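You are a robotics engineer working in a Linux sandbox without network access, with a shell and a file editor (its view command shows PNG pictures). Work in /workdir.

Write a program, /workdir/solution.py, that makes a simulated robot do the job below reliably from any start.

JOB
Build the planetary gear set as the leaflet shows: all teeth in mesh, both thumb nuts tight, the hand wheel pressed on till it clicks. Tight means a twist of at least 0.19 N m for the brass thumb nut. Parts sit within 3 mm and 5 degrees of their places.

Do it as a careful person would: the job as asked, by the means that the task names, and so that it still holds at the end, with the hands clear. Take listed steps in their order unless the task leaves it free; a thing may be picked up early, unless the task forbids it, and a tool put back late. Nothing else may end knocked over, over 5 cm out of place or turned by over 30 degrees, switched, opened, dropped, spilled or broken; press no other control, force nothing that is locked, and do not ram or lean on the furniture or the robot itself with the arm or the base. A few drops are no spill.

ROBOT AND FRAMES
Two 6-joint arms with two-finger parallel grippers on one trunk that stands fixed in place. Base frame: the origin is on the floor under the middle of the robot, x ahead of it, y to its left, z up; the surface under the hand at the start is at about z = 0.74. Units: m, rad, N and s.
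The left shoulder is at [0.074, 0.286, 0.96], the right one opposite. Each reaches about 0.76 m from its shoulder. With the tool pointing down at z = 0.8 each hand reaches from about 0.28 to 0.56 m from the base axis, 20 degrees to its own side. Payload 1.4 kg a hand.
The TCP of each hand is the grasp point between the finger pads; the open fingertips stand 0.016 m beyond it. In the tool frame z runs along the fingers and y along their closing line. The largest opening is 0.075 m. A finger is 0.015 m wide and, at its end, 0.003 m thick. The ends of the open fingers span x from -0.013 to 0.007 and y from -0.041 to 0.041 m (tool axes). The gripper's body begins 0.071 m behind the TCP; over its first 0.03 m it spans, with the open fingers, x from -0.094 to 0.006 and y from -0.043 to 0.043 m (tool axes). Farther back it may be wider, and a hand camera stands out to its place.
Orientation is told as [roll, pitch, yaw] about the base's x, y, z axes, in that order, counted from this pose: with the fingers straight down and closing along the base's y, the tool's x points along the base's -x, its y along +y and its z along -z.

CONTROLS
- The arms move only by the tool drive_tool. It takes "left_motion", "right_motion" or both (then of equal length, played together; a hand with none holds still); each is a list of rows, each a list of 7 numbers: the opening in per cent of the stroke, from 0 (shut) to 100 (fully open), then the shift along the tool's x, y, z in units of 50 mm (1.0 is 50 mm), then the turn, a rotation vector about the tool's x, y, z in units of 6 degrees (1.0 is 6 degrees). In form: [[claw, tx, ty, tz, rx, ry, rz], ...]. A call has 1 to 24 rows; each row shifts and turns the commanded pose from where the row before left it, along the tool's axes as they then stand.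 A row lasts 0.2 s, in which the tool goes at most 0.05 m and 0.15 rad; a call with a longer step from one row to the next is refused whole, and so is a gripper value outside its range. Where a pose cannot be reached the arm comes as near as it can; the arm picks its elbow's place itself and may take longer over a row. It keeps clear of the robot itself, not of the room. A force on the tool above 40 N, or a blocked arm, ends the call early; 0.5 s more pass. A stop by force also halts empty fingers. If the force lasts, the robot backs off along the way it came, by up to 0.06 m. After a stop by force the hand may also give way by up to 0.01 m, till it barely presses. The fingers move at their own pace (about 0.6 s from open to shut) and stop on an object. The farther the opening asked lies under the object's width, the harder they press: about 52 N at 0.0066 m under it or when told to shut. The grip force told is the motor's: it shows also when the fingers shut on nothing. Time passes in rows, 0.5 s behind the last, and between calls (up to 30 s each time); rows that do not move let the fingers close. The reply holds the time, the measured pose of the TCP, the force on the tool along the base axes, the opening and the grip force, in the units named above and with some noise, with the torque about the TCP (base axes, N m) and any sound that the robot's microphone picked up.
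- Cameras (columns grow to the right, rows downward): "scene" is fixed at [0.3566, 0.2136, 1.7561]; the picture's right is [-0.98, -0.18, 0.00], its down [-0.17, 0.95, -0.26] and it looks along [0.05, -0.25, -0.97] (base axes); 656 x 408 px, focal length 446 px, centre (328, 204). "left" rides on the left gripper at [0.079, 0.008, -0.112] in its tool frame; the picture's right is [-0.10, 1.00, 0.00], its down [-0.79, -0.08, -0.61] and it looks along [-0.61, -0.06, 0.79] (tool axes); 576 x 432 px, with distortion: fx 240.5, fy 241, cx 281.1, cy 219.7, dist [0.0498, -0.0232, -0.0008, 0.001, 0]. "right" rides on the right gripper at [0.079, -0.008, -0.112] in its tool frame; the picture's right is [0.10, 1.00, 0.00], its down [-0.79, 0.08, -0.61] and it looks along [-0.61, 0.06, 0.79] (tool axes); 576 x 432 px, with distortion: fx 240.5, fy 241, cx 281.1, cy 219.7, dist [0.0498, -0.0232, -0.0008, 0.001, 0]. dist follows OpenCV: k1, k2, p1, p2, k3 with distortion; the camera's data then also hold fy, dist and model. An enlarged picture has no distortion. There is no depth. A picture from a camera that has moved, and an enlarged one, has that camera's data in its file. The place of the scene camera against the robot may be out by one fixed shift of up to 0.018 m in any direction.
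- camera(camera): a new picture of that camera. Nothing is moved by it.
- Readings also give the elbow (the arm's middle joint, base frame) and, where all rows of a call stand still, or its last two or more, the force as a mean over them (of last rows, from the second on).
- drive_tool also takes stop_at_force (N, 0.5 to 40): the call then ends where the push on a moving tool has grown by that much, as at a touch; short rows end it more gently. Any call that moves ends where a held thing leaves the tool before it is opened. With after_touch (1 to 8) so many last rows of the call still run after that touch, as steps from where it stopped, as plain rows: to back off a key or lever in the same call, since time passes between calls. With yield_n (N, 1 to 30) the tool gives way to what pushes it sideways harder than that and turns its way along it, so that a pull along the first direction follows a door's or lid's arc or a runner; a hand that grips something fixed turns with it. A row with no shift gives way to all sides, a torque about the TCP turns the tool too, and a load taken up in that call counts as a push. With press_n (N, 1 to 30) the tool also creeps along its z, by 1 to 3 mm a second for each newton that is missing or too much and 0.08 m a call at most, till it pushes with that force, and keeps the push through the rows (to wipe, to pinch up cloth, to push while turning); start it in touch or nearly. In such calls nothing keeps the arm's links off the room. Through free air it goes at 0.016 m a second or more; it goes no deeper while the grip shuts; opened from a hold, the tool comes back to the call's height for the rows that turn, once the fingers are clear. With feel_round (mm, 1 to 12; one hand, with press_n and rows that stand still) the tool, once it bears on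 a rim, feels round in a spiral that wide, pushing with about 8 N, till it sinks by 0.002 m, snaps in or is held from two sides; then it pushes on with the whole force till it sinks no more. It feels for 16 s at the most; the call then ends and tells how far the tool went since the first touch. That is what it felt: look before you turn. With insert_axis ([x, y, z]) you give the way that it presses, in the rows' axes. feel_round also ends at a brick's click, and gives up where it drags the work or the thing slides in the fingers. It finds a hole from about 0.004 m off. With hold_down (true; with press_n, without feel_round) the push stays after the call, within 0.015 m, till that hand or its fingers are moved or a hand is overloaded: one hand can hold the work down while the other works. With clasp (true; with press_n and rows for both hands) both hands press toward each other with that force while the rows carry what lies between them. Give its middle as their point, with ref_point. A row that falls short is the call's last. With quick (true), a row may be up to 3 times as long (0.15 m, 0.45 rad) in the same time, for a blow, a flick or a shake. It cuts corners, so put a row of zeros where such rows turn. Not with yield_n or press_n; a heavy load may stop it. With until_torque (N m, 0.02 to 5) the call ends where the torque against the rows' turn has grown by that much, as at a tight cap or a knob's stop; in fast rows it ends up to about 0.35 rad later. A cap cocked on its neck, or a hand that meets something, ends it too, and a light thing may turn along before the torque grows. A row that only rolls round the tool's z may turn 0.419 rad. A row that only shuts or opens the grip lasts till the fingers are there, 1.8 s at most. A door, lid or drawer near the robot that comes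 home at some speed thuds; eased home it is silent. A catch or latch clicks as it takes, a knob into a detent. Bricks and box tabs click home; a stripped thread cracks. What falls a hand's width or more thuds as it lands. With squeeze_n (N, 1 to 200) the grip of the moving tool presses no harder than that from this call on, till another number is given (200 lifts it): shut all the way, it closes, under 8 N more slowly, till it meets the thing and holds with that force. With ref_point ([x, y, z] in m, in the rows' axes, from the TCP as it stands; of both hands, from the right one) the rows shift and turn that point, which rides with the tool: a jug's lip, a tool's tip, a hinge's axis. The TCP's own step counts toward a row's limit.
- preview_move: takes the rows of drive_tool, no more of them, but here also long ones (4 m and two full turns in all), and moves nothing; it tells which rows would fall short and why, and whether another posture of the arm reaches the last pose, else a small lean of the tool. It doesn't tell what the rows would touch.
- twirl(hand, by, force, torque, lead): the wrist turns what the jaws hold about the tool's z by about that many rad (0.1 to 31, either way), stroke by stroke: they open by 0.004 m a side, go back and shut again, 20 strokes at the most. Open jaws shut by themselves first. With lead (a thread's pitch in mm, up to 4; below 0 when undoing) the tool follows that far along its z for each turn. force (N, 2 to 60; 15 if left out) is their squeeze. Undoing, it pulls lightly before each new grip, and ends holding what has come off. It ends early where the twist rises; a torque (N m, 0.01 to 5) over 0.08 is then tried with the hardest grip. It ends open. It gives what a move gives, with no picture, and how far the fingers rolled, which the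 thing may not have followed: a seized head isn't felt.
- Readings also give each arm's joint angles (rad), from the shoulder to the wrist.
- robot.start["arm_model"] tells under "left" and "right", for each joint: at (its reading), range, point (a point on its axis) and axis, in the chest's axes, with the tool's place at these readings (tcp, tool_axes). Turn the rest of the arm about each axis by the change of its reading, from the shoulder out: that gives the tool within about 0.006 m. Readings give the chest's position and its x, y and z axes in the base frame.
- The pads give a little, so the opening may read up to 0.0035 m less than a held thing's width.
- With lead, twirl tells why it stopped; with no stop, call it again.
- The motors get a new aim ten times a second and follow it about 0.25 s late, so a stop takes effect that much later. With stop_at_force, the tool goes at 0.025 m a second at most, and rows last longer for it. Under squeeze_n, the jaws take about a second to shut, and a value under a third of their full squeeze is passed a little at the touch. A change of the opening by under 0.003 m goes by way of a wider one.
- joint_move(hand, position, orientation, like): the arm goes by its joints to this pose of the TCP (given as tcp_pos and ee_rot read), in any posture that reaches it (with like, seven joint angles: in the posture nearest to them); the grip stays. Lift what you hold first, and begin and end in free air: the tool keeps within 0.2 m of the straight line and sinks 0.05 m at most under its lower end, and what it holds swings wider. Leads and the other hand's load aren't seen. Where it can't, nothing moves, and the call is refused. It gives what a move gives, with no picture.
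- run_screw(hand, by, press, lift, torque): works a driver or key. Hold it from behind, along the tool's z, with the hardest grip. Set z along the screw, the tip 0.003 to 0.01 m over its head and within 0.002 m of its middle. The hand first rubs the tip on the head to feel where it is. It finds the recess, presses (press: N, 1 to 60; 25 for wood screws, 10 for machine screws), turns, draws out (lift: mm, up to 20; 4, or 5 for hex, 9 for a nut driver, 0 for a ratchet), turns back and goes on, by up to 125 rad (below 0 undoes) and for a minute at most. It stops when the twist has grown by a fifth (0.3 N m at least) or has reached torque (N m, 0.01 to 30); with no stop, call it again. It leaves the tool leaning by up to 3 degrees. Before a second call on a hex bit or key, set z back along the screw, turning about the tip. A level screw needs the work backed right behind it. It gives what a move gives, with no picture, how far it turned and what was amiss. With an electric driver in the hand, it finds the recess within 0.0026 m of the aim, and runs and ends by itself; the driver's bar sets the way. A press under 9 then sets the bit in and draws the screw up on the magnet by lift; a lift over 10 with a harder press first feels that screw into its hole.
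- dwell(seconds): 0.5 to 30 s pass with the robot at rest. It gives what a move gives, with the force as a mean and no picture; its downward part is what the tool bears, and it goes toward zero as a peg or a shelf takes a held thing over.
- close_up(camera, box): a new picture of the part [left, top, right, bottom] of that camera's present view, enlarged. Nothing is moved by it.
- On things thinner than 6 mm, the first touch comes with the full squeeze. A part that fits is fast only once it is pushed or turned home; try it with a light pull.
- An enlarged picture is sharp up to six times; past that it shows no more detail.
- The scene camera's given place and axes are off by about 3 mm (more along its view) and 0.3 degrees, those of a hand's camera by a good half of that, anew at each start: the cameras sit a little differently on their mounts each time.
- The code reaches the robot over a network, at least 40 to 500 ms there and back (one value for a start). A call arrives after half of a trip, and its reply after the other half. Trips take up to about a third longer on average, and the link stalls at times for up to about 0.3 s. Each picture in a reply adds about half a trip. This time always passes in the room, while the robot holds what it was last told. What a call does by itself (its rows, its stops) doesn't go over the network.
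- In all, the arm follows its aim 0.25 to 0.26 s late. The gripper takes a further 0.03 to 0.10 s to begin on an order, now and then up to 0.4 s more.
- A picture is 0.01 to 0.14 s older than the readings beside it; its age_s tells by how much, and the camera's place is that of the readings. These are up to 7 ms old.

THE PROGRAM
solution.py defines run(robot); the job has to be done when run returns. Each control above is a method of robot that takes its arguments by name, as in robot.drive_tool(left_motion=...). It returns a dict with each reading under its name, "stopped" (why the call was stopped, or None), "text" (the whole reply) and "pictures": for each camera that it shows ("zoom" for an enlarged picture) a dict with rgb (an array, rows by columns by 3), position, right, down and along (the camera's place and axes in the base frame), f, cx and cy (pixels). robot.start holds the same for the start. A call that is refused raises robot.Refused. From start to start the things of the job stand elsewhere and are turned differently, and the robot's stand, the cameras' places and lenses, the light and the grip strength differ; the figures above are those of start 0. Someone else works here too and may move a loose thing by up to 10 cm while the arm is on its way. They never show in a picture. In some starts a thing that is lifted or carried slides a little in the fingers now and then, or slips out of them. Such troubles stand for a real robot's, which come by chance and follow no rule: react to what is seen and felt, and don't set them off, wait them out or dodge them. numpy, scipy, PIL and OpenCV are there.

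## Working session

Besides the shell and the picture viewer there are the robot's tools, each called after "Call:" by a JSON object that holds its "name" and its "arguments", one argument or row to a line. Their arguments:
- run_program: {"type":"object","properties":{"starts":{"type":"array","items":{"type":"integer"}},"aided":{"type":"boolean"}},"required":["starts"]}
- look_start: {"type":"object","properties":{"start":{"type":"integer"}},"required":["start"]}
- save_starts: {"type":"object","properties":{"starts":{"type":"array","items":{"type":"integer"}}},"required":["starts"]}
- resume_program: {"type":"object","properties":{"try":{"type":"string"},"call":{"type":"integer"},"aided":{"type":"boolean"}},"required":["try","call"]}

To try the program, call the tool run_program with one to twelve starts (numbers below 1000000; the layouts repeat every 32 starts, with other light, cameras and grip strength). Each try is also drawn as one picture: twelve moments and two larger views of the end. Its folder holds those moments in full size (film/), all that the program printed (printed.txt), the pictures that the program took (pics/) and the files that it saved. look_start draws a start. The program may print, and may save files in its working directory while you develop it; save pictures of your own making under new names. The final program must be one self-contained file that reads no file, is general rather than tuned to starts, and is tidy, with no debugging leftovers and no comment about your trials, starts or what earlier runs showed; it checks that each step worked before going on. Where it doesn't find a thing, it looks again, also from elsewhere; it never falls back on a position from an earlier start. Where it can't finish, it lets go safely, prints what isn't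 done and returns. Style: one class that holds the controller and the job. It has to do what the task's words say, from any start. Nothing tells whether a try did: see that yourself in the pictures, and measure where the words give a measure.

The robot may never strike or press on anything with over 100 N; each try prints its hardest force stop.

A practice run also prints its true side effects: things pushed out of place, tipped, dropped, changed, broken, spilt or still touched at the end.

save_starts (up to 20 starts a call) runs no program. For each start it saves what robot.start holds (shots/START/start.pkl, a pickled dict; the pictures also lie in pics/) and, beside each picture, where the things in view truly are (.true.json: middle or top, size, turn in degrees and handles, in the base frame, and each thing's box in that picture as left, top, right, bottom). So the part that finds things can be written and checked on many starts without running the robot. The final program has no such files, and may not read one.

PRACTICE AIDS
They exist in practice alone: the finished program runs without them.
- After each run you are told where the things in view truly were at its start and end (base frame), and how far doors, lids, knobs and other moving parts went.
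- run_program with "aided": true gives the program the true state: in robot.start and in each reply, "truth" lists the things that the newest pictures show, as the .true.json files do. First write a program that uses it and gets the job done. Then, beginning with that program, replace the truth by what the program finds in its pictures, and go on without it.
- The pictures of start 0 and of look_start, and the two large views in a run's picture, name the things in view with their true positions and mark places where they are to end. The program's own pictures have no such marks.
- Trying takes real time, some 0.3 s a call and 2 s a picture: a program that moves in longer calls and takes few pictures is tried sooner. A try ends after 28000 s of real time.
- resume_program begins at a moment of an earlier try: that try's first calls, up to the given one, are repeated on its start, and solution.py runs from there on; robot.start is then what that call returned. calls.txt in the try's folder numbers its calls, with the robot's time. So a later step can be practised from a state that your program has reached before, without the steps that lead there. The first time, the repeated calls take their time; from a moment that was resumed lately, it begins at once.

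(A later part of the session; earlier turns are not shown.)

View /workdir/runs/002_start0/pics/001_zoom.png

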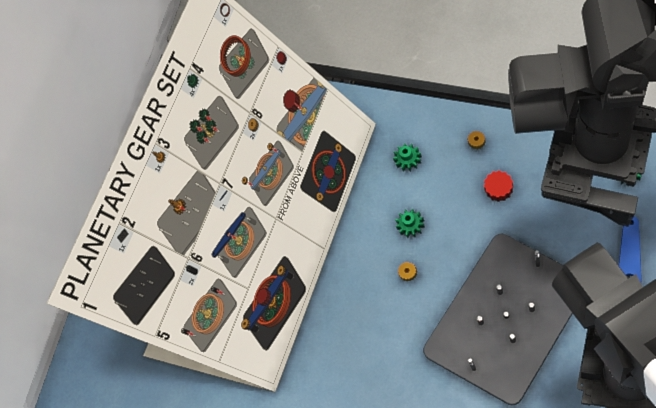

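View /workdir/runs/002_start0/pics/002_zoom.png

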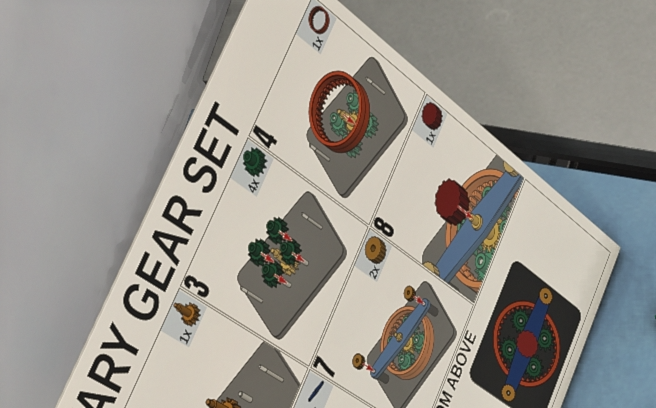

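View /workdir/runs/002_start0/pics/003_zoom.png

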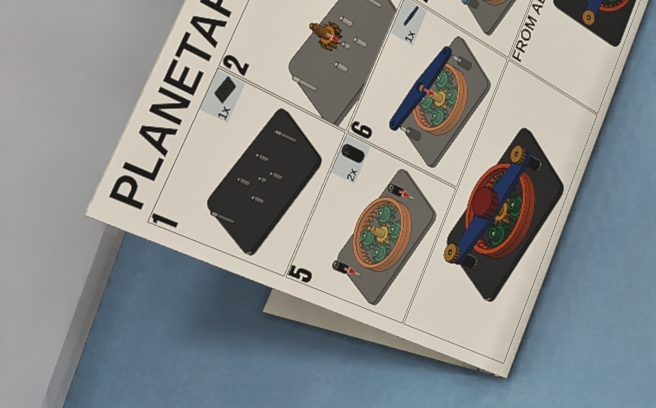

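View /workdir/runs/002_start0/pics/004_zoom.png

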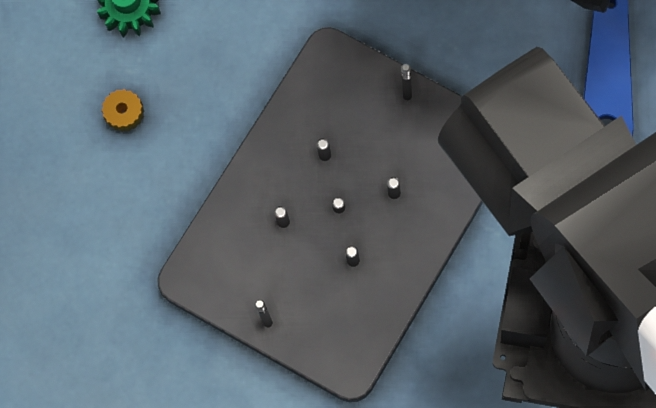

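View /workdir/runs/002_start0/pics/007_zoom.png

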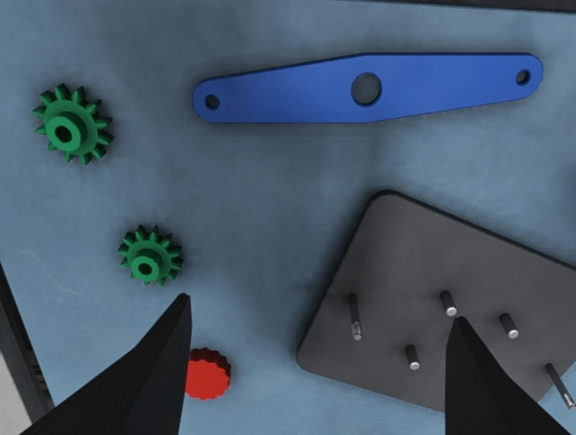

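View /workdir/runs/002_start0/film.png

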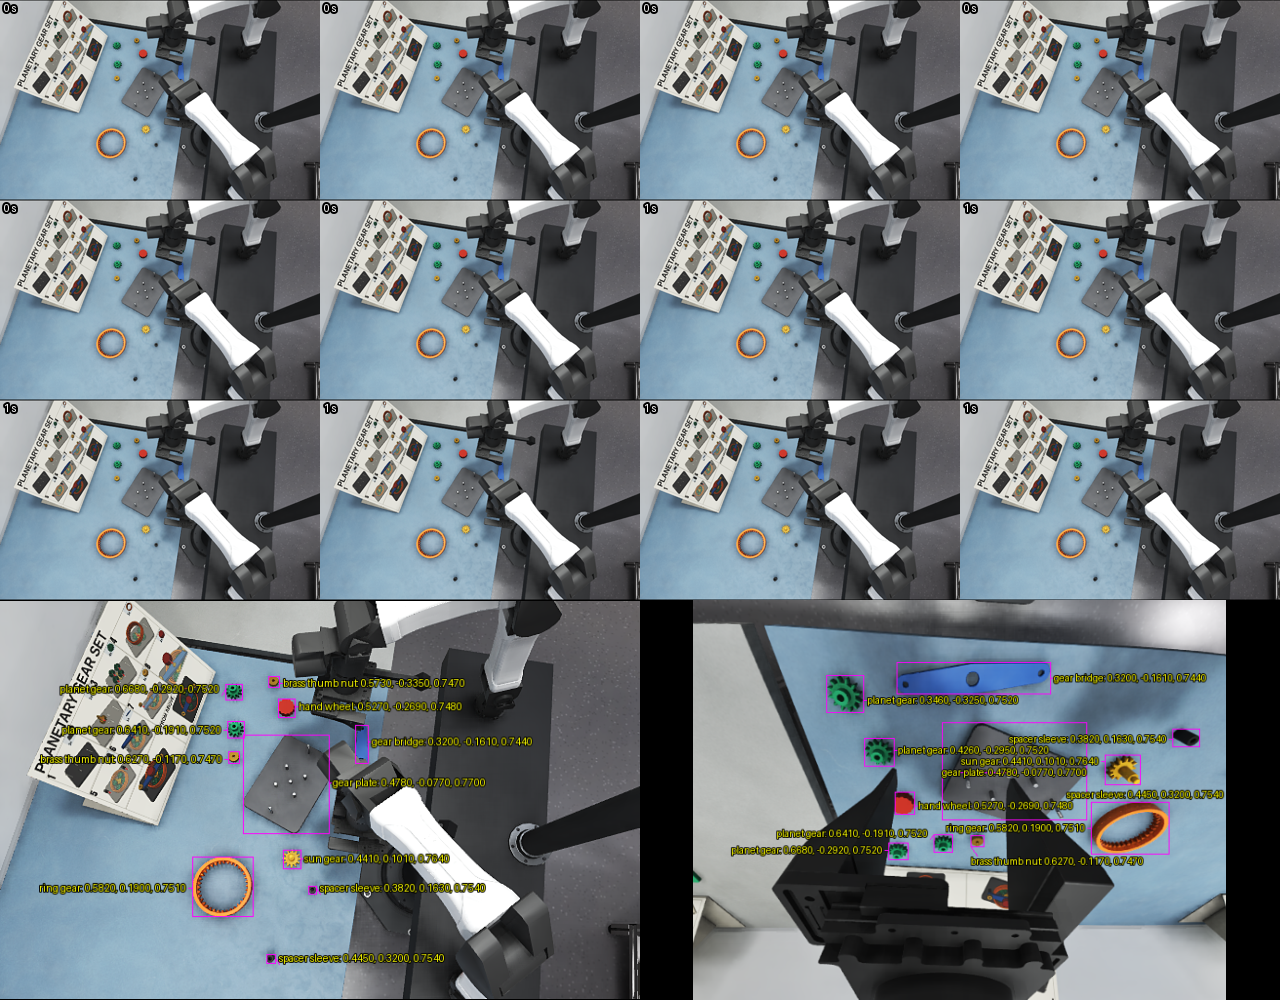

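```bash
cd /workdir; cat > /tmp/m.py <<'EOF'
import pickle, numpy as np, cv2, json
ims=[]
for s in range(16):
    d=pickle.load(open(f'shots/{s}/start.pkl','rb'))
    im=d['pictures']['scene']['rgb']
    ims.append(cv2.cvtColor(im,cv2.COLOR_RGB2BGR))
    p=d['pictures']['scene']
    print(s, im.shape, p['position'], p['along'], p['f'], d['left_tcp_pos'], d['right_tcp_pos'], d['chest position'])
    print('   ', {k:(v['rgb'].shape, v['f'], v['cx'],v['cy'],v.get('dist')) for k,v in d['pictures'].items() if k!='scene'})
    th={}
    for c in ['scene','left','right']:
        for t in json.load(open(f'shots/{s}/pics/000_{c}.true.json'))['things']:
            th[(t['name'],tuple(t['centre']))]=t
    print('   ', '; '.join(f"{t['name']} {t['centre']} {t['yaw']} {t['size'] if s<4 else ''}" for t in th.values()))
for k in range(2):
    a=ims[8*k:8*k+8]
    a=[cv2.resize(i,(656,408)) for i in a]
    cv2.imwrite(f'pics/m{k}.png', np.vstack([np.hstack(a[i*2:i*2+2]) for i in range(4)]))
EOF
python3 /tmp/m.py
```

```text
0 (408, 656, 3) [0.3566 0.2136 1.7561] [ 0.0456 -0.2513 -0.9668] 445.5 [0.2705, 0.0395, 0.9589] [0.343, -0.1939, 0.9582] [-0.0, 0.0001, 0.9599]
    {'right': ((432, 576, 3), 240.5, 281.1, 219.7, array([ 0.0498, -0.0232, -0.0008,  0.001 ,  0.    ])), 'left': ((432, 576, 3), 240.5, 281.1, 219.7, array([ 0.0498, -0.0232, -0.0008,  0.001 ,  0.    ]))}
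    gear plate [0.478, -0.077, 0.77] 70.0 [0.208, 0.152, 0.061]; sun gear [0.441, 0.101, 0.764] 158.0 [0.041, 0.041, 0.048]; planet gear [0.426, -0.295, 0.752] -76.0 [0.041, 0.041, 0.024]; planet gear [0.641, -0.191, 0.752] -30.0 [0.041, 0.041, 0.024]; planet gear [0.346, -0.325, 0.752] -142.0 [0.041, 0.041, 0.024]; planet gear [0.668, -0.292, 0.752] -38.0 [0.041, 0.041, 0.024]; ring gear [0.582, 0.19, 0.751] 152.0 [0.13, 0.13, 0.022]; spacer sleeve [0.445, 0.32, 0.754] 40.0 [0.016, 0.016, 0.028]; spacer sleeve [0.382, 0.163, 0.754] 104.0 [0.016, 0.016, 0.028]; gear bridge [0.32, -0.161, 0.744] -83.0 [0.194, 0.034, 0.008]; brass thumb nut [0.573, -0.335, 0.747] -37.0 [0.026, 0.026, 0.014]; brass thumb nut [0.627, -0.117, 0.747] -166.0 [0.026, 0.026, 0.014]; hand wheel [0.527, -0.269, 0.748] -8.0 [0.042, 0.042, 0.016]
1 (408, 656, 3) [0.183  0.2787 1.8224] [ 0.1659 -0.1989 -0.9659] 466.9 [0.3237, 0.2244, 0.9574] [0.325, -0.0783, 0.9579] [0.0001, -0.0003, 0.96]
    {'right': ((432, 576, 3), 240.5, 281.1, 219.7, array([ 0.0498, -0.0232, -0.0008,  0.001 ,  0.    ])), 'left': ((432, 576, 3), 240.5, 281.1, 219.7, array([ 0.0498, -0.0232, -0.0008,  0.001 ,  0.    ]))}
    gear plate [0.414, 0.114, 0.77] -176.0 [0.208, 0.152, 0.061]; sun gear [0.274, 0.424, 0.764] -12.0 [0.041, 0.041, 0.048]; planet gear [0.367, -0.114, 0.752] -47.0 [0.041, 0.041, 0.024]; planet gear [0.294, -0.179, 0.752] 171.0 [0.041, 0.041, 0.024]; planet gear [0.516, -0.054, 0.752] 75.0 [0.041, 0.041, 0.024]; planet gear [0.59, -0.099, 0.752] -48.0 [0.041, 0.041, 0.024]; ring gear [0.557, 0.418, 0.751] -19.0 [0.13, 0.13, 0.022]; spacer sleeve [0.367, 0.266, 0.754] 155.0 [0.016, 0.016, 0.028]; spacer sleeve [0.322, 0.493, 0.754] -46.0 [0.016, 0.016, 0.028]; gear bridge [0.234, 0.132, 0.744] 80.0 [0.194, 0.034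, 0.008]; brass thumb nut [0.574, 0.227, 0.747] -48.0 [0.026, 0.026, 0.014]; brass thumb nut [0.613, 0.137, 0.747] -167.0 [0.026, 0.026, 0.014]; hand wheel [0.568, 0.033, 0.748] -18.0 [0.042, 0.042, 0.016]
2 (408, 656, 3) [ 0.2725 -0.6418  1.4752] [ 0.2093  0.6974 -0.6854] 484.4 [0.2579, 0.0875, 1.003] [0.3062, -0.1332, 0.9575] [-0.0001, 0.0, 0.96]
    {'right': ((432, 576, 3), 240.5, 281.1, 219.7, array([ 0.0498, -0.0232, -0.0008,  0.001 ,  0.    ])), 'left': ((432, 576, 3), 240.5, 281.1, 219.7, array([ 0.0498, -0.0232, -0.0008,  0.001 ,  0.    ]))}
    gear plate [0.481, -0.011, 0.77] -91.0 [0.208, 0.152, 0.061]; sun gear [0.299, 0.122, 0.764] 55.0 [0.041, 0.041, 0.048]; planet gear [0.479, -0.212, 0.752] -94.0 [0.041, 0.041, 0.024]; planet gear [0.365, -0.252, 0.752] 92.0 [0.041, 0.041, 0.024]; planet gear [0.282, 0.045, 0.752] -58.0 [0.041, 0.041, 0.024]; planet gear [0.368, -0.178, 0.752] -105.0 [0.041, 0.041, 0.024]; ring gear [0.54, 0.241, 0.751] -40.0 [0.13, 0.13, 0.022]; spacer sleeve [0.388, 0.132, 0.754] 109.0 [0.016, 0.016, 0.028]; spacer sleeve [0.367, 0.087, 0.754] 91.0 [0.016, 0.016, 0.028]; gear bridge [0.648, 0.035, 0.744] -96.0 [0.194, 0.034, 0.008]; brass thumb nut [0.425, -0.247, 0.747] 98.0 [0.026, 0.026, 0.014]; brass thumb nut [0.349, -0.079, 0.747] -142.0 [0.026, 0.026, 0.014]; hand wheel [0.571, -0.215, 0.748] 73.0 [0.042, 0.042, 0.016]
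3 (408, 656, 3) [0.1902 0.3825 2.0287] [ 0.1985 -0.2907 -0.936 ] 560.5 [0.3122, 0.1145, 0.9585] [0.3177, -0.2339, 1.0241] [0.0001, 0.0001, 0.9599]
    {'right': ((432, 576, 3), 240.5, 281.1, 219.7, array([ 0.0498, -0.0232, -0.0008,  0.001 ,  0.    ])), 'left': ((432, 576, 3), 240.5, 281.1, 219.7, array([ 0.0498, -0.0232, -0.0008,  0.001 ,  0.    ]))}
    gear plate [0.574, -0.03, 0.77] -6.0 [0.208, 0.152, 0.061]; sun gear [0.465, 0.11, 0.764] -105.0 [0.041, 0.041, 0.048]; planet gear [0.49, -0.219, 0.752] -98.0 [0.041, 0.041, 0.024]; planet gear [0.448, -0.287, 0.752] 8.0 [0.041, 0.041, 0.024]; planet gear [0.352, -0.331, 0.752] 83.0 [0.041, 0.041, 0.024]; planet gear [0.714, -0.291, 0.752] 133.0 [0.041, 0.041, 0.024]; ring gear [0.553, 0.234, 0.751] 9.0 [0.13, 0.13, 0.022]; spacer sleeve [0.631, 0.097, 0.754] 64.0 [0.016, 0.016, 0.028]; spacer sleeve [0.399, 0.326, 0.754] -34.0 [0.016, 0.016, 0.028]; gear bridge [0.366, -0.101, 0.744] -114.0 [0.194, 0.034, 0.008]; brass thumb nut [0.339, -0.233, 0.747] 81.0 [0.026, 0.026, 0.014]; brass thumb nut [0.462, -0.341, 0.747] 96.0 [0.026, 0.026, 0.014]; hand wheel [0.602, -0.207, 0.748] 166.0 [0.042, 0.042, 0.016]
4 (408, 656, 3) [ 0.1053 -0.0985  1.7206] [ 0.2834  0.0996 -0.9538] 371.6 [0.3217, 0.0925, 0.959] [0.3623, -0.2455, 0.9579] [-0.0002, -0.0, 0.9601]
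    {'right': ((432, 576, 3), 240.5, 281.1, 219.7, array([ 0.0498, -0.0232, -0.0008,  0.001 ,  0.    ])), 'left': ((432, 576, 3), 240.5, 281.1, 219.7, array([ 0.0498, -0.0232, -0.0008,  0.001 ,  0.    ]))}
    gear plate [0.571, -0.005, 0.77] 31.0 ; sun gear [0.371, 0.194, 0.764] 117.0 ; planet gear [0.329, -0.057, 0.752] -64.0 ; planet gear [0.318, -0.248, 0.752] 128.0 ; planet gear [0.621, -0.26, 0.752] 130.0 ; planet gear [0.47, -0.187, 0.752] 79.0 ; ring gear [0.547, 0.22, 0.751] -75.0 ; spacer sleeve [0.335, 0.122, 0.754] 129.0 ; spacer sleeve [0.348, 0.305, 0.754] 97.0 ; gear bridge [0.405, -0.048, 0.744] 91.0 ; brass thumb nut [0.534, -0.183, 0.747] -154.0 ; brass thumb nut [0.363, -0.176, 0.747] 89.0 ; hand wheel [0.43, -0.268, 0.748] -55.0 
5 (408, 656, 3) [ 0.3775 -0.4177  1.7709] [ 0.0464  0.3068 -0.9507] 436.8 [0.271, 0.0342, 0.9591] [0.3045, -0.2512, 0.9945] [-0.0, 0.0001, 0.9599]
    {'right': ((432, 576, 3), 240.5, 281.1, 219.7, array([ 0.0498, -0.0232, -0.0008,  0.001 ,  0.    ])), 'left': ((432, 576, 3), 240.5, 281.1, 219.7, array([ 0.0498, -0.0232, -0.0008,  0.001 ,  0.    ]))}
    gear plate [0.569, -0.069, 0.77] 100.0 ; sun gear [0.363, 0.205, 0.764] 30.0 ; planet gear [0.426, -0.043, 0.752] -44.0 ; planet gear [0.341, -0.345, 0.752] -163.0 ; planet gear [0.501, -0.24, 0.752] 13.0 ; planet gear [0.493, -0.345, 0.752] 32.0 ; ring gear [0.572, 0.137, 0.751] -95.0 ; spacer sleeve [0.443, 0.049, 0.754] 168.0 ; spacer sleeve [0.396, 0.276, 0.754] -72.0 ; gear bridge [0.332, -0.036, 0.744] -71.0 ; brass thumb nut [0.344, -0.244, 0.747] 95.0 ; brass thumb nut [0.649, -0.33, 0.747] -159.0 ; hand wheel [0.411, -0.345, 0.748] 7.0 
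6 (408, 656, 3) [ 0.2259 -0.5672  1.4823] [ 0.2651  0.607  -0.7491] 472.4 [0.3069, 0.1315, 1.0007] [0.3135, -0.1128, 0.995] [0.0001, -0.0001, 0.9601]
    {'right': ((432, 576, 3), 240.5, 281.1, 219.7, array([ 0.0498, -0.0232, -0.0008,  0.001 ,  0.    ])), 'left': ((432, 576, 3), 240.5, 281.1, 219.7, array([ 0.0498, -0.0232, -0.0008,  0.001 ,  0.    ]))}
    gear plate [0.535, 0.032, 0.77] -81.0 ; sun gear [0.351, 0.221, 0.764] 15.0 ; planet gear [0.278, -0.154, 0.752] 96.0 ; planet gear [0.449, -0.187, 0.752] -36.0 ; planet gear [0.379, -0.249, 0.752] 94.0 ; planet gear [0.581, -0.127, 0.752] 119.0 ; ring gear [0.492, 0.307, 0.751] -35.0 ; spacer sleeve [0.439, -0.115, 0.754] -5.0 ; spacer sleeve [0.412, 0.115, 0.754] -151.0 ; gear bridge [0.288, -0.006, 0.744] -77.0 ; brass thumb nut [0.363, -0.119, 0.747] 151.0 ; brass thumb nut [0.272, -0.242, 0.747] -159.0 ; hand wheel [0.682, -0.153, 0.748] 70.0 
7 (408, 656, 3) [ 0.0221 -0.0321  2.1916] [ 0.2939  0.0581 -0.9541] 560.5 [0.3461, 0.1888, 0.9583] [0.2738, -0.4443, 0.9929] [-0.0, -0.0002, 0.9599]
    {'right': ((432, 576, 3), 240.5, 281.1, 219.7, array([ 0.0498, -0.0232, -0.0008,  0.001 ,  0.    ])), 'left': ((432, 576, 3), 240.5, 281.1, 219.7, array([ 0.0498, -0.0232, -0.0008,  0.001 ,  0.    ]))}
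    gear plate [0.455, 0.041, 0.77] -78.0 ; sun gear [0.297, 0.288, 0.764] -82.0 ; planet gear [0.405, -0.233, 0.752] 68.0 ; planet gear [0.255, -0.104, 0.752] -65.0 ; planet gear [0.511, -0.189, 0.752] 165.0 ; planet gear [0.268, -0.204, 0.752] 65.0 ; ring gear [0.505, 0.309, 0.751] 128.0 ; spacer sleeve [0.194, 0.174, 0.754] -119.0 ; spacer sleeve [0.217, 0.265, 0.754] 177.0 ; gear bridge [0.286, 0.12, 0.744] 110.0 ; brass thumb nut [0.45, -0.136, 0.747] -149.0 ; brass thumb nut [0.331, -0.124, 0.747] 46.0 ; hand wheel [0.58, -0.193, 0.748] -11.0 ; gear set leaflet [0.734, 0.022, 0.873] -94.0 
8 (408, 656, 3) [0.1856 0.2212 1.7743] [ 0.2175 -0.3368 -0.9161] 560.5 [0.2722, 0.0263, 0.959] [0.3448, -0.3281, 0.9582] [-0.0001, -0.0, 0.9601]
    {'right': ((432, 576, 3), 240.5, 281.1, 219.7, array([ 0.0498, -0.0232, -0.0008,  0.001 ,  0.    ])), 'left': ((432, 576, 3), 240.5, 281.1, 219.7, array([ 0.0498, -0.0232, -0.0008,  0.001 ,  0.    ]))}
    gear plate [0.527, -0.105, 0.77] -61.0 ; sun gear [0.299, 0.137, 0.764] 146.0 ; planet gear [0.438, -0.286, 0.752] -108.0 ; planet gear [0.394, -0.364, 0.752] -105.0 ; planet gear [0.359, -0.026, 0.752] -46.0 ; planet gear [0.291, -0.339, 0.752] 108.0 ; ring gear [0.588, 0.181, 0.751] -113.0 ; spacer sleeve [0.417, 0.137, 0.754] 72.0 ; spacer sleeve [0.486, 0.059, 0.754] 110.0 ; gear bridge [0.265, -0.134, 0.744] 79.0 ; brass thumb nut [0.332, -0.176, 0.747] -11.0 ; brass thumb nut [0.589, -0.324, 0.747] -131.0 ; hand wheel [0.604, -0.386, 0.748] 113.0 
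9 (408, 656, 3) [0.6012 0.2955 1.7361] [-0.0689 -0.2734 -0.9594] 338.8 [0.3554, 0.1749, 0.9583] [0.3094, -0.1221, 0.9875] [0.0, 0.0001, 0.9599]
    {'right': ((432, 576, 3), 240.5, 281.1, 219.7, array([ 0.0498, -0.0232, -0.0008,  0.001 ,  0.    ])), 'left': ((432, 576, 3), 240.5, 281.1, 219.7, array([ 0.0498, -0.0232, -0.0008,  0.001 ,  0.    ]))}
    gear plate [0.609, -0.017, 0.77] 125.0 ; sun gear [0.341, 0.049, 0.764] -70.0 ; planet gear [0.218, -0.14, 0.752] -151.0 ; planet gear [0.363, -0.284, 0.752] -130.0 ; planet gear [0.436, -0.032, 0.752] 47.0 ; planet gear [0.364, -0.052, 0.752] 149.0 ; ring gear [0.661, 0.3, 0.751] -26.0 ; spacer sleeve [0.617, 0.17, 0.754] -91.0 ; spacer sleeve [0.54, 0.252, 0.754] 121.0 ; gear bridge [0.487, 0.104, 0.744] -138.0 ; brass thumb nut [0.36, -0.19, 0.747] 145.0 ; brass thumb nut [0.488, -0.162, 0.747] 49.0 ; hand wheel [0.575, -0.198, 0.748] 172.0 
10 (408, 656, 3) [0.3156 0.0754 1.8023] [ 0.1149 -0.0161 -0.9933] 392.7 [0.3038, 0.1384, 0.9952] [0.3086, -0.1259, 0.9575] [-0.0001, 0.0, 0.96]
    {'right': ((432, 576, 3), 240.5, 281.1, 219.7, array([ 0.0498, -0.0232, -0.0008,  0.001 ,  0.    ])), 'left': ((432, 576, 3), 240.5, 281.1, 219.7, array([ 0.0498, -0.0232, -0.0008,  0.001 ,  0.    ]))}
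    gear plate [0.53, 0.025, 0.77] -90.0 ; sun gear [0.435, 0.397, 0.764] 68.0 ; planet gear [0.422, -0.129, 0.752] 7.0 ; planet gear [0.488, -0.222, 0.752] -92.0 ; planet gear [0.412, -0.035, 0.752] 87.0 ; planet gear [0.712, -0.121, 0.752] 166.0 ; ring gear [0.578, 0.244, 0.751] 143.0 ; spacer sleeve [0.415, 0.153, 0.754] -21.0 ; spacer sleeve [0.416, 0.253, 0.754] 102.0 ; gear bridge [0.342, 0.016, 0.744] -99.0 ; brass thumb nut [0.555, -0.213, 0.747] -25.0 ; brass thumb nut [0.402, -0.196, 0.747] 106.0 ; hand wheel [0.68, -0.021, 0.748] 165.0 
11 (408, 656, 3) [ 0.1498 -0.124   2.1358] [ 0.213   0.0512 -0.9757] 560.5 [0.2691, 0.0512, 0.9565] [0.2735, -0.1919, 1.0232] [0.0, 0.0, 0.96]
    {'right': ((432, 576, 3), 240.5, 281.1, 219.7, array([ 0.0498, -0.0232, -0.0008,  0.001 ,  0.    ])), 'left': ((432, 576, 3), 240.5, 281.1, 219.7, array([ 0.0498, -0.0232, -0.0008,  0.001 ,  0.    ]))}
    gear plate [0.501, -0.076, 0.77] -85.0 ; sun gear [0.659, 0.045, 0.764] 162.0 ; planet gear [0.46, -0.253, 0.752] -93.0 ; planet gear [0.337, -0.345, 0.752] -24.0 ; planet gear [0.547, -0.256, 0.752] -104.0 ; planet gear [0.477, -0.349, 0.752] -20.0 ; ring gear [0.612, 0.217, 0.751] 176.0 ; spacer sleeve [0.253, 0.121, 0.754] 133.0 ; spacer sleeve [0.269, 0.074, 0.754] -81.0 ; gear bridge [0.346, -0.049, 0.744] -100.0 ; brass thumb nut [0.302, -0.21, 0.747] -165.0 ; brass thumb nut [0.622, -0.28, 0.747] -12.0 ; hand wheel [0.667, -0.115, 0.748] 21.0 
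12 (408, 656, 3) [0.2475 0.1083 1.7965] [ 0.1373 -0.1497 -0.9792] 445.8 [0.314, 0.1136, 0.9586] [0.2635, -0.4616, 0.9567] [-0.0, 0.0001, 0.9601]
    {'right': ((432, 576, 3), 240.5, 281.1, 219.7, array([ 0.0498, -0.0232, -0.0008,  0.001 ,  0.    ])), 'left': ((432, 576, 3), 240.5, 281.1, 219.7, array([ 0.0498, -0.0232, -0.0008,  0.001 ,  0.    ]))}
    gear plate [0.543, 0.044, 0.77] -168.0 ; sun gear [0.309, 0.337, 0.764] 35.0 ; planet gear [0.323, -0.124, 0.752] 35.0 ; planet gear [0.536, -0.15, 0.752] -180.0 ; planet gear [0.409, -0.119, 0.752] -69.0 ; planet gear [0.628, -0.245, 0.752] -121.0 ; ring gear [0.557, 0.246, 0.751] 39.0 ; spacer sleeve [0.447, 0.386, 0.754] -132.0 ; spacer sleeve [0.425, 0.248, 0.754] -163.0 ; gear bridge [0.314, 0.019, 0.744] -105.0 ; brass thumb nut [0.477, -0.145, 0.747] 32.0 ; brass thumb nut [0.358, -0.226, 0.747] -67.0 ; hand wheel [0.625, -0.172, 0.748] 118.0 
13 (408, 656, 3) [ 2.9590e-01 -6.0000e-04  1.8432e+00] [ 0.0839 -0.0846 -0.9929] 455.7 [0.3233, 0.0793, 0.959] [0.297, -0.553, 0.9589] [0.0003, 0.0, 0.9601]
    {'right': ((432, 576, 3), 240.5, 281.1, 219.7, array([ 0.0498, -0.0232, -0.0008,  0.001 ,  0.    ])), 'left': ((432, 576, 3), 240.5, 281.1, 219.7, array([ 0.0498, -0.0232, -0.0008,  0.001 ,  0.    ]))}
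    gear plate [0.578, -0.012, 0.77] 85.0 ; sun gear [0.498, -0.208, 0.764] -101.0 ; planet gear [0.409, -0.158, 0.752] -149.0 ; planet gear [0.31, -0.296, 0.752] 9.0 ; planet gear [0.653, -0.161, 0.752] -98.0 ; planet gear [0.57, -0.295, 0.752] 114.0 ; ring gear [0.432, 0.191, 0.751] -4.0 ; spacer sleeve [0.364, 0.083, 0.754] 77.0 ; spacer sleeve [0.514, 0.374, 0.754] 24.0 ; gear bridge [0.442, -0.016, 0.744] -84.0 ; brass thumb nut [0.317, -0.039, 0.747] 142.0 ; brass thumb nut [0.396, -0.237, 0.747] 102.0 ; hand wheel [0.579, -0.207, 0.748] 116.0 
14 (408, 656, 3) [ 0.1704 -0.2126  2.0717] [ 0.231   0.1832 -0.9556] 560.5 [0.3006, 0.1448, 1.0225] [0.3192, -0.096, 0.9581] [0.0, 0.0, 0.9601]
    {'right': ((432, 576, 3), 240.5, 281.1, 219.7, array([ 0.0498, -0.0232, -0.0008,  0.001 ,  0.    ])), 'left': ((432, 576, 3), 240.5, 281.1, 219.7, array([ 0.0498, -0.0232, -0.0008,  0.001 ,  0.    ]))}
    gear plate [0.479, 0.086, 0.77] -85.0 ; sun gear [0.312, 0.131, 0.764] -87.0 ; planet gear [0.482, -0.143, 0.752] 133.0 ; planet gear [0.412, -0.193, 0.752] -81.0 ; planet gear [0.26, -0.192, 0.752] -161.0 ; planet gear [0.263, -0.112, 0.752] -32.0 ; ring gear [0.546, 0.337, 0.751] -30.0 ; spacer sleeve [0.253, 0.063, 0.754] 3.0 ; spacer sleeve [0.321, 0.293, 0.754] -178.0 ; gear bridge [0.343, -0.013, 0.744] 92.0 ; brass thumb nut [0.643, -0.06, 0.747] 177.0 ; brass thumb nut [0.528, -0.062, 0.747] -108.0 ; hand wheel [0.573, -0.163, 0.748] -66.0 
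15 (408, 656, 3) [0.1966 0.2863 1.7803] [ 0.2228 -0.3286 -0.9178] 499.2 [0.2662, 0.4531, 0.9898] [0.2565, -0.4695, 0.9568] [0.0, 0.0001, 0.9599]
    {'right': ((432, 576, 3), 240.5, 281.1, 219.7, array([ 0.0498, -0.0232, -0.0008,  0.001 ,  0.    ])), 'left': ((432, 576, 3), 240.5, 281.1, 219.7, array([ 0.0498, -0.0232, -0.0008,  0.001 ,  0.    ]))}
    gear plate [0.592, -0.012, 0.77] 170.0 ; sun gear [0.446, 0.324, 0.764] 56.0 ; planet gear [0.438, -0.2, 0.752] -87.0 ; planet gear [0.362, -0.281, 0.752] 159.0 ; planet gear [0.315, -0.143, 0.752] 82.0 ; planet gear [0.629, -0.192, 0.752] -42.0 ; ring gear [0.62, 0.249, 0.751] -31.0 ; spacer sleeve [0.317, 0.249, 0.754] 7.0 ; spacer sleeve [0.444, 0.263, 0.754] -168.0 ; gear bridge [0.397, 0.069, 0.744] 114.0 ; brass thumb nut [0.542, -0.146, 0.747] -86.0 ; brass thumb nut [0.483, -0.269, 0.747] 27.0 ; hand wheel [0.386, -0.101, 0.748] -83.0 
```

View /workdir/pics/m0.png

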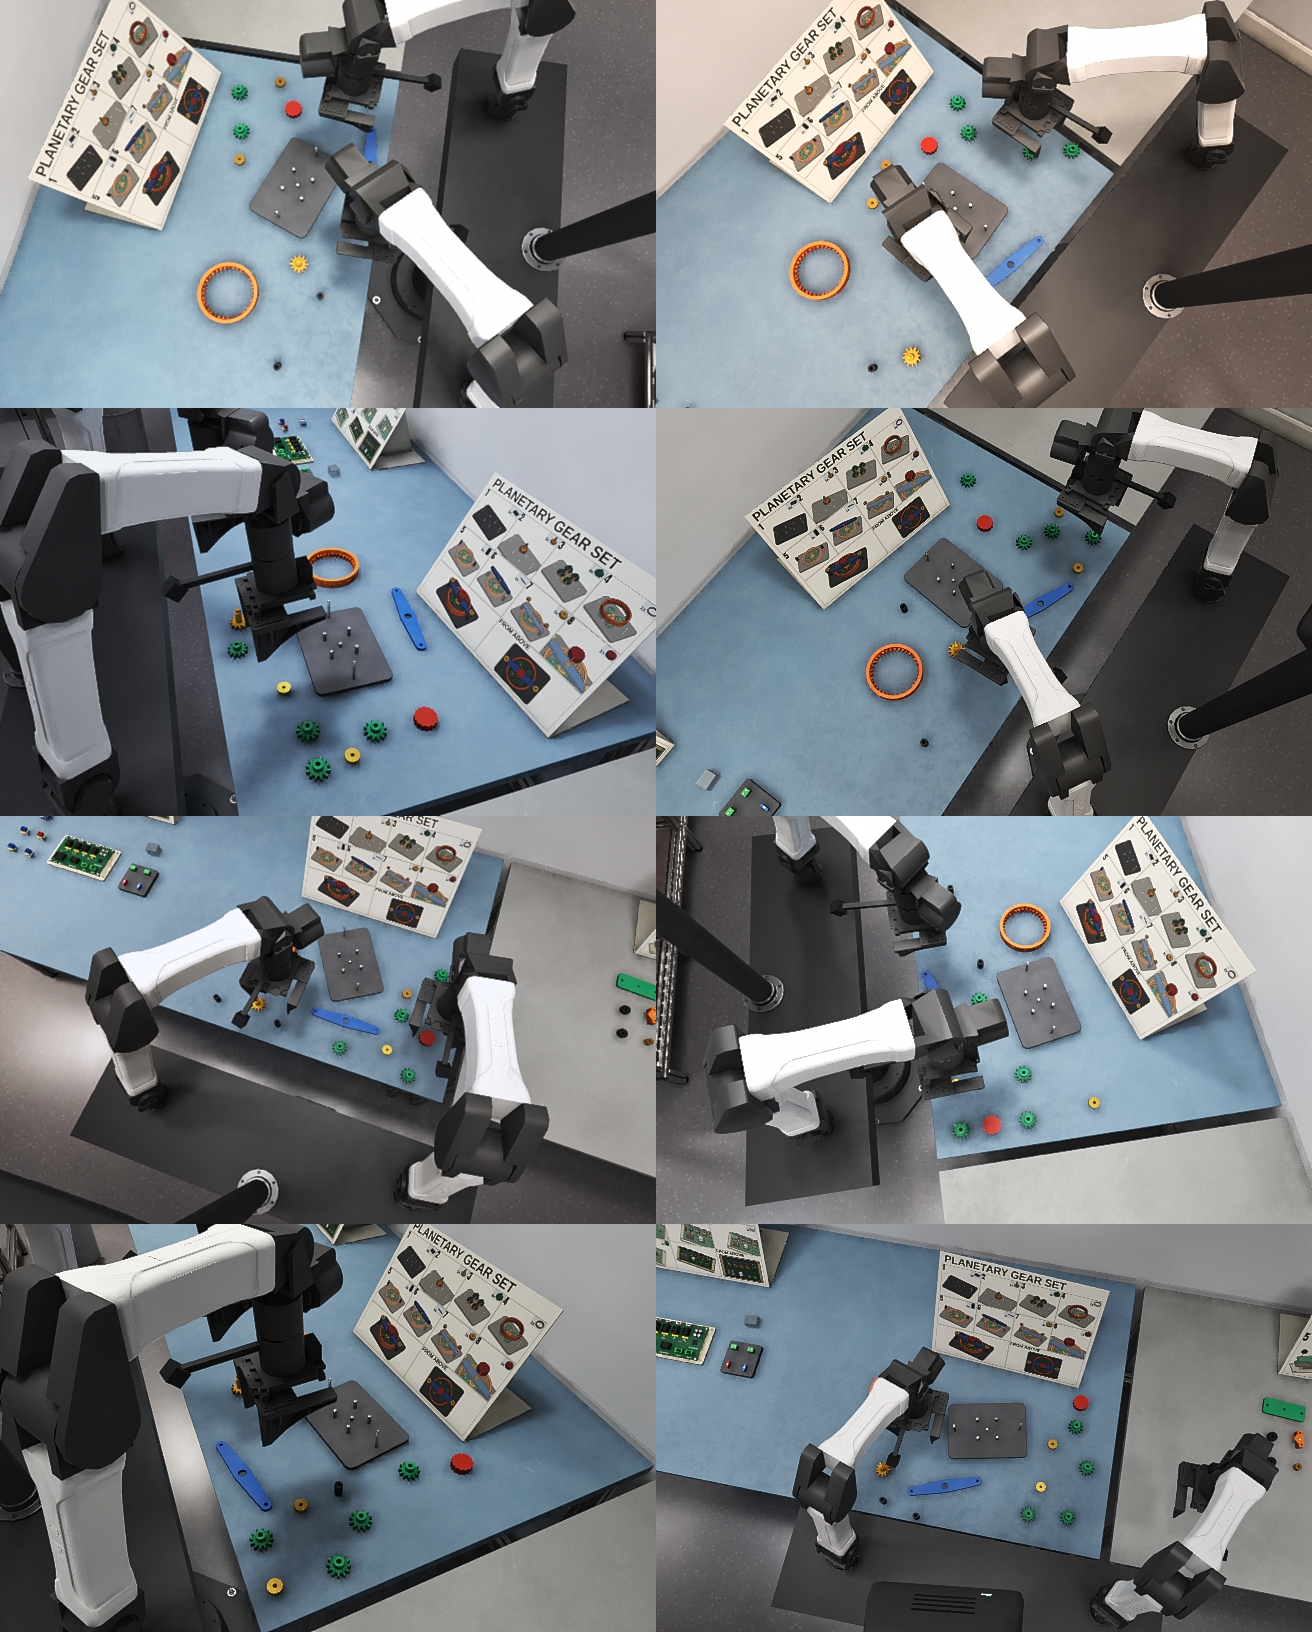

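View /workdir/pics/m1.png

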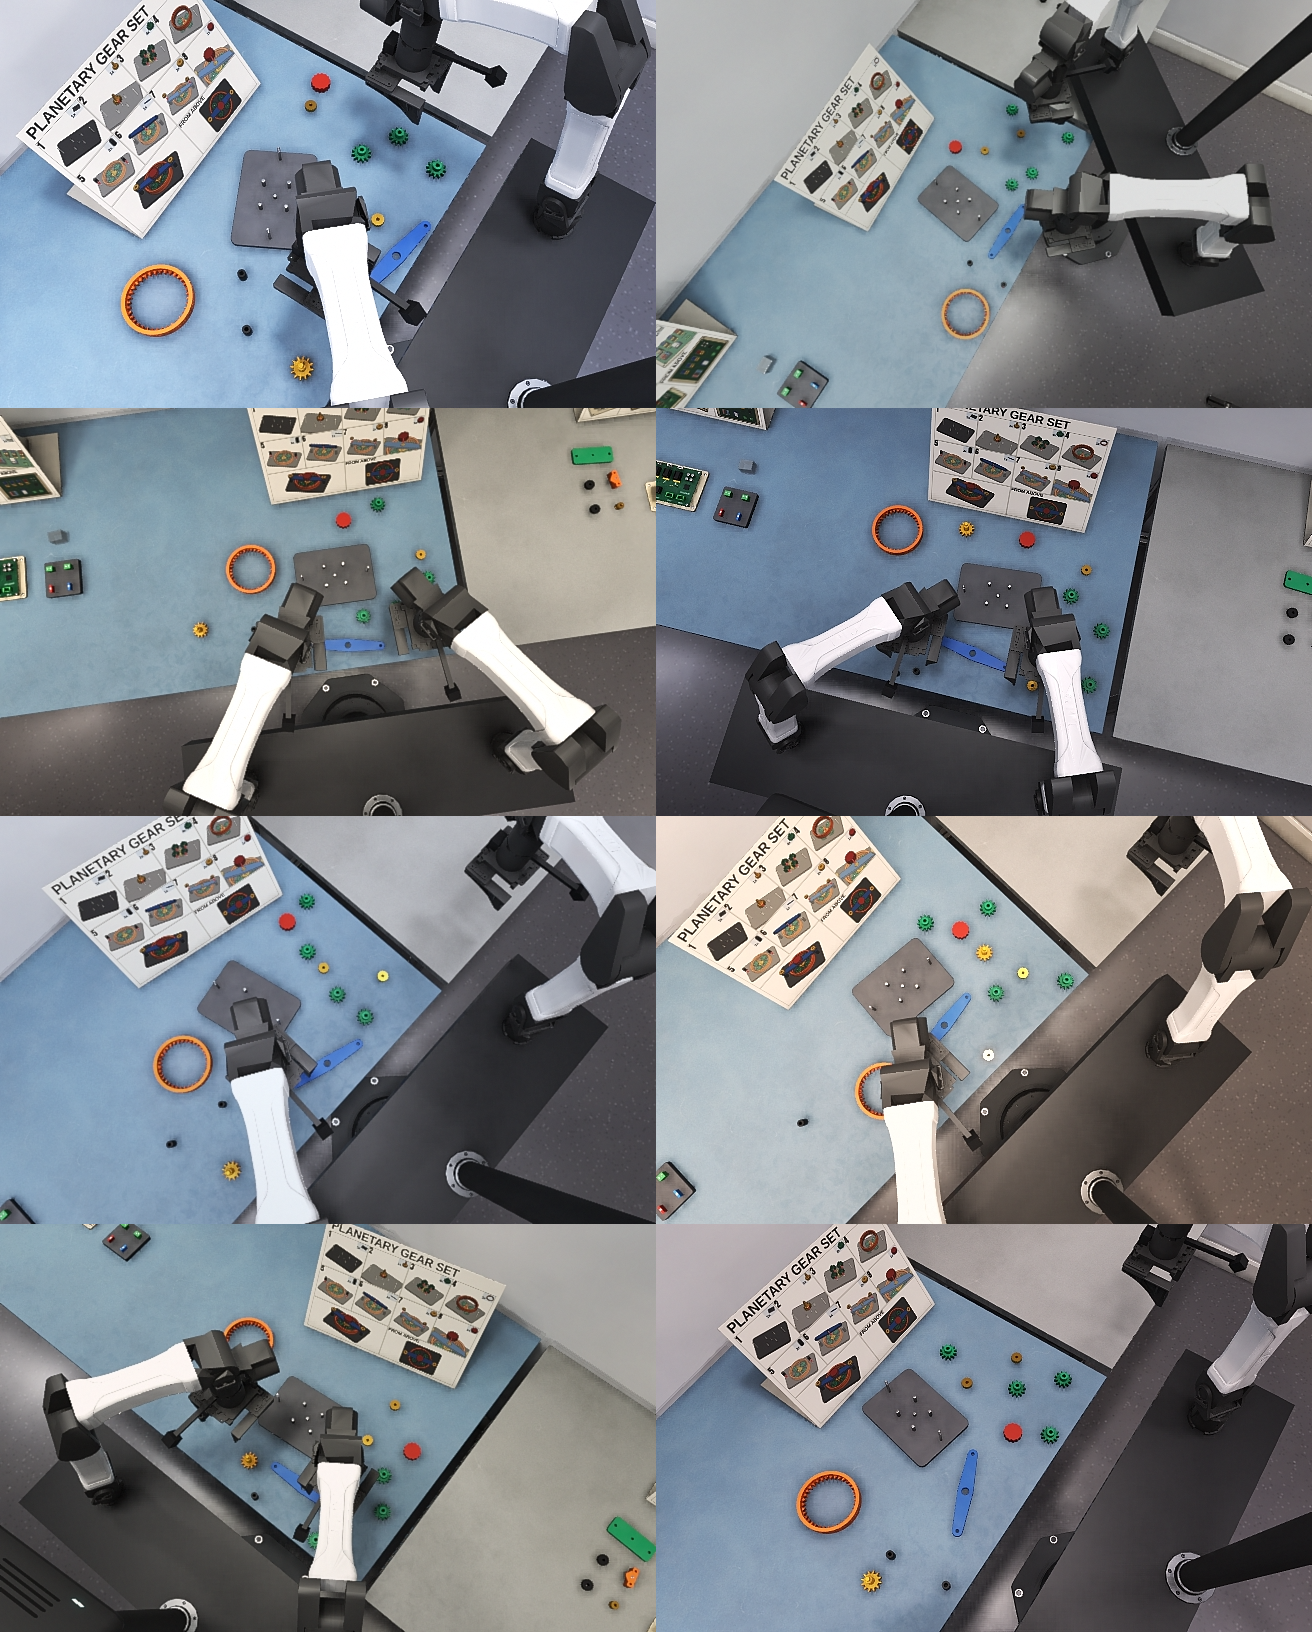

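```bash
cd /workdir; cat > solution.py <<'EOF'
import numpy as np, pickle, time, os
from scipy.spatial.transform import Rotation as Rot
R0=np.diag([-1.,1,-1])
def run(robot):
    print(os.getcwd(), os.path.exists('/workdir/shots'), os.cpu_count())
    def show(tag,r,t0):
        print(tag, round(time.time()-t0,2), r['clock'] if 'clock' in r else None, r.get('right_tcp_pos'), r.get('right_ee_rot'), r.get('right_contact_force'), r.get('right_gripper_width'), r.get('stopped'), list(r.get('pictures',{}).keys()), r.get('right_joint angles'))
    t0=time.time(); r=robot.drive_tool(left_motion=[[100,0,1,0,0,0,0]]*6); show('left away',r,t0); print(r['text']); print([k for k in r])
    t0=time.time(); r=robot.drive_tool(right_motion=[[100,-0.9,0.78,0,0,0,0]]*0+[[100,-0.6,0.5,0.4,0,0,0]]*4); show('move',r,t0); print(r['text'])
    t0=time.time(); r=robot.dwell(seconds=1); show('dwell',r,t0); print(r['text'])
    t0=time.time(); r=robot.camera(camera='right'); show('cam',r,t0); print(r['text']); print({a:(b if a!='rgb' else b.shape) for a,b in r['pictures']['right'].items()})
    t0=time.time(); r=robot.close_up(camera='right',box=[185,70,377,214]); show('zoom',r,t0); print(r['text']); print({a:(b if a!='rgb' else b.shape) for a,b in r['pictures']['zoom'].items()})
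    t0=time.time(); r=robot.close_up(camera='right',box=[233,110,329,182]); show('zoom',r,t0); print({a:(b if a!='rgb' else b.shape) for a,b in r['pictures']['zoom'].items()})
    for i in range(2):
        t0=time.time(); r=robot.drive_tool(right_motion=[[100,0,0,0,0,0,0]]); show('zero',r,t0)
    for i in range(8):
        t0=time.time(); r=robot.drive_tool(right_motion=[[100,0.02,0,0,0,0,0]]); show('x+1mm',r,t0)
    for i in range(8):
        t0=time.time(); r=robot.drive_tool(right_motion=[[100,-0.02,0,0,0,0,0]]); show('x-1mm',r,t0)
    for i in range(6):
        t0=time.time(); r=robot.drive_tool(right_motion=[[100,0,0.02,0,0,0,0]]); show('y+1mm',r,t0)
    for i in range(6):
        t0=time.time(); r=robot.drive_tool(right_motion=[[100,0,-0.02,0,0,0,0]]); show('y-1mm',r,t0)
    t0=time.time(); r=robot.preview_move(right_motion=[[100,-6,0,0,0,0,0]]); print(r)
EOF
```

```text
(no output)
```

Call:
{"name": "run_program", "arguments": {
  "starts": [0]
}}

```text
start 0: the program ran to its end; ended at 28 s after 37 calls; force stops 0; side effects: none; picture: runs/003_start0/film.png
truly, at the start (base frame, m): gear plate middle [0.478, -0.077, 0.77], turned 70.0 degrees; sun gear middle [0.441, 0.101, 0.764], turned 158.0 degrees; planet gear middle [0.426, -0.295, 0.752], turned -76.0 degrees; planet gear middle [0.641, -0.191, 0.752], turned -30.0 degrees; planet gear middle [0.346, -0.325, 0.752], turned -142.0 degrees; planet gear middle [0.668, -0.292, 0.752], turned -38.0 degrees; ring gear middle [0.582, 0.19, 0.751], turned 152.0 degrees; spacer sleeve middle [0.445, 0.32, 0.754], turned 40.0 degrees; spacer sleeve middle [0.382, 0.163, 0.754], turned 104.0 degrees; gear bridge middle [0.32, -0.161, 0.744], turned -83.0 degrees; brass thumb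 nut middle [0.573, -0.335, 0.747], turned -37.0 degrees; brass thumb nut middle [0.627, -0.117, 0.747], turned -166.0 degrees; hand wheel middle [0.527, -0.269, 0.748], turned -8.0 degrees
truly, at the end (base frame, m): gear plate middle [0.478, -0.077, 0.77], turned 70.0 degrees; sun gear middle [0.441, 0.101, 0.764], turned 158.0 degrees; planet gear middle [0.426, -0.295, 0.752], turned -76.0 degrees; planet gear middle [0.346, -0.325, 0.752], turned -142.0 degrees; planet gear middle [0.668, -0.292, 0.752], turned -38.0 degrees; ring gear middle [0.582, 0.19, 0.751], turned 152.0 degrees; spacer sleeve middle [0.445, 0.32, 0.754], turned 40.0 degrees; spacer sleeve middle [0.382, 0.163, 0.754], turned 104.0 degrees; gear bridge middle [0.32, -0.161, 0.744], turned -83.0 degrees; brass thumb nut middle [0.573, -0.335, 0.747], turned -37.0 degrees; brass thumb nut middle [0.627, -0.117, 0.747], turned -166.0 degrees; hand wheel middle [0.527, -0.269, 0.748], turned -8.0 degrees; gear set leaflet middle [0.842, -0.138, 0.873], turned -95.0 degrees
2] [0.004, 0.005, -0.005] [-3.3, 0.1, -1.3] 0.0748 None [] [0.431, 0.976, 0.0, 0.796, 1.375, 1.566, 0.436]
x-1mm 0.44 17.9 [0.4616, -0.0935, 0.8791] [0.004, 0.003, -0.005] [-1.0, -0.7, -0.4] 0.0748 None [] [0.431, 0.983, 0.0, 0.778, 1.382, 1.566, 0.436]
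x-1mm 0.4 18.6 [0.463, -0.093, 0.8784] [0.004, 0.005, -0.005] [-0.2, 0.0, -0.4] 0.0748 None [] [0.431, 0.993, 0.0, 0.761, 1.391, 1.566, 0.436]
y+1mm 0.4 19.4 [0.463, -0.0925, 0.8787] [0.004, 0.005, -0.004] [-1.0, -1.0, -1.1] 0.0748 None [] [0.433, 0.997, 0.0, 0.754, 1.395, 1.566, 0.436]
y+1mm 0.42 20.2 [0.463, -0.0919, 0.8784] [0.004, 0.005, -0.004] [-1.3, -0.3, 0.4] 0.0748 None [] [0.435, 1.0, 0.0, 0.749, 1.396, 1.566, 0.436]
y+1mm 0.45 21.0 [0.4632, -0.0914, 0.8788] [0.004, 0.005, -0.004] [-0.5, -0.1, 0.9] 0.0748 None [] [0.435, 1.004, 0.0, 0.742, 1.401, 1.566, 0.438]
y+1mm 0.51 22.0 [0.4633, -0.0909, 0.8774] [0.003, 0.007, -0.004] [3.2, 0.7, -0.6] 0.0748 None [] [0.435, 1.005, 0.0, 0.744, 1.398, 1.566, 0.438]
y+1mm 0.96 22.8 [0.4627, -0.09, 0.8781] [0.003, 0.007, -0.004] [-0.8, 0.1, 0.3] 0.0748 None [] [0.438, 1.007, 0.0, 0.735, 1.403, 1.566, 0.44]
y+1mm 0.4 23.5 [0.4626, -0.0889, 0.8779] [0.003, 0.007, -0.002] [-0.8, -0.9, -1.0] 0.0748 None [] [0.44, 1.009, 0.0, 0.733, 1.405, 1.566, 0.442]
y-1mm 0.42 24.2 [0.4627, -0.0892, 0.878] [0.003, 0.007, -0.004] [-0.7, 0.0, 0.9] 0.0748 None [] [0.438, 1.009, 0.0, 0.733, 1.403, 1.566, 0.442]
y-1mm 0.43 25.0 [0.4628, -0.0893, 0.8779] [0.003, 0.007, -0.004] [0.8, -0.5, -0.4] 0.0748 None [] [0.438, 1.009, 0.0, 0.733, 1.403, 1.566, 0.442]
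y-1mm 0.43 25.8 [0.4632, -0.0909, 0.8778] [0.003, 0.007, -0.005] [3.2, 1.6, 1.4] 0.0748 None [] [0.435, 1.005, 0.0, 0.74, 1.4, 1.566, 0.44]
y-1mm 0.43 26.5 [0.4625, -0.0905, 0.877] [0.002, 0.009, -0.004] [0.5, 0.2, 0.4] 0.0748 None [] [0.436, 1.005, 0.0, 0.744, 1.4, 1.566, 0.44]
y-1mm 0.43 27.3 [0.4618, -0.0917, 0.8753] [0.0, 0.012, -0.004] [1.0, 0.5, 0.9] 0.0748 None [] [0.435, 1.005, 0.0, 0.754, 1.395, 1.566, 0.438]
y-1mm 1.13 28.0 [0.4621, -0.0926, 0.8752] [0.0, 0.012, -0.004] [0.4, 0.1, -0.6] 0.0748 None [] [0.433, 1.005, 0.0, 0.754, 1.395, 1.566, 0.436]
{'stopped': None, 'text': 'right hand would fall short: row 1 (row 1: joint 4 at its end (1 is at the shoulder); short by 0.281 m and 0.0 rad; no clear posture reaches the last pose from here)', 'right hand would fall short': 'row 1 (row 1: joint 4 at its end (1 is at the shoulder); short by 0.281 m and 0.0 rad; no clear posture reaches the last pose from here)', 'pictures': {}}
```

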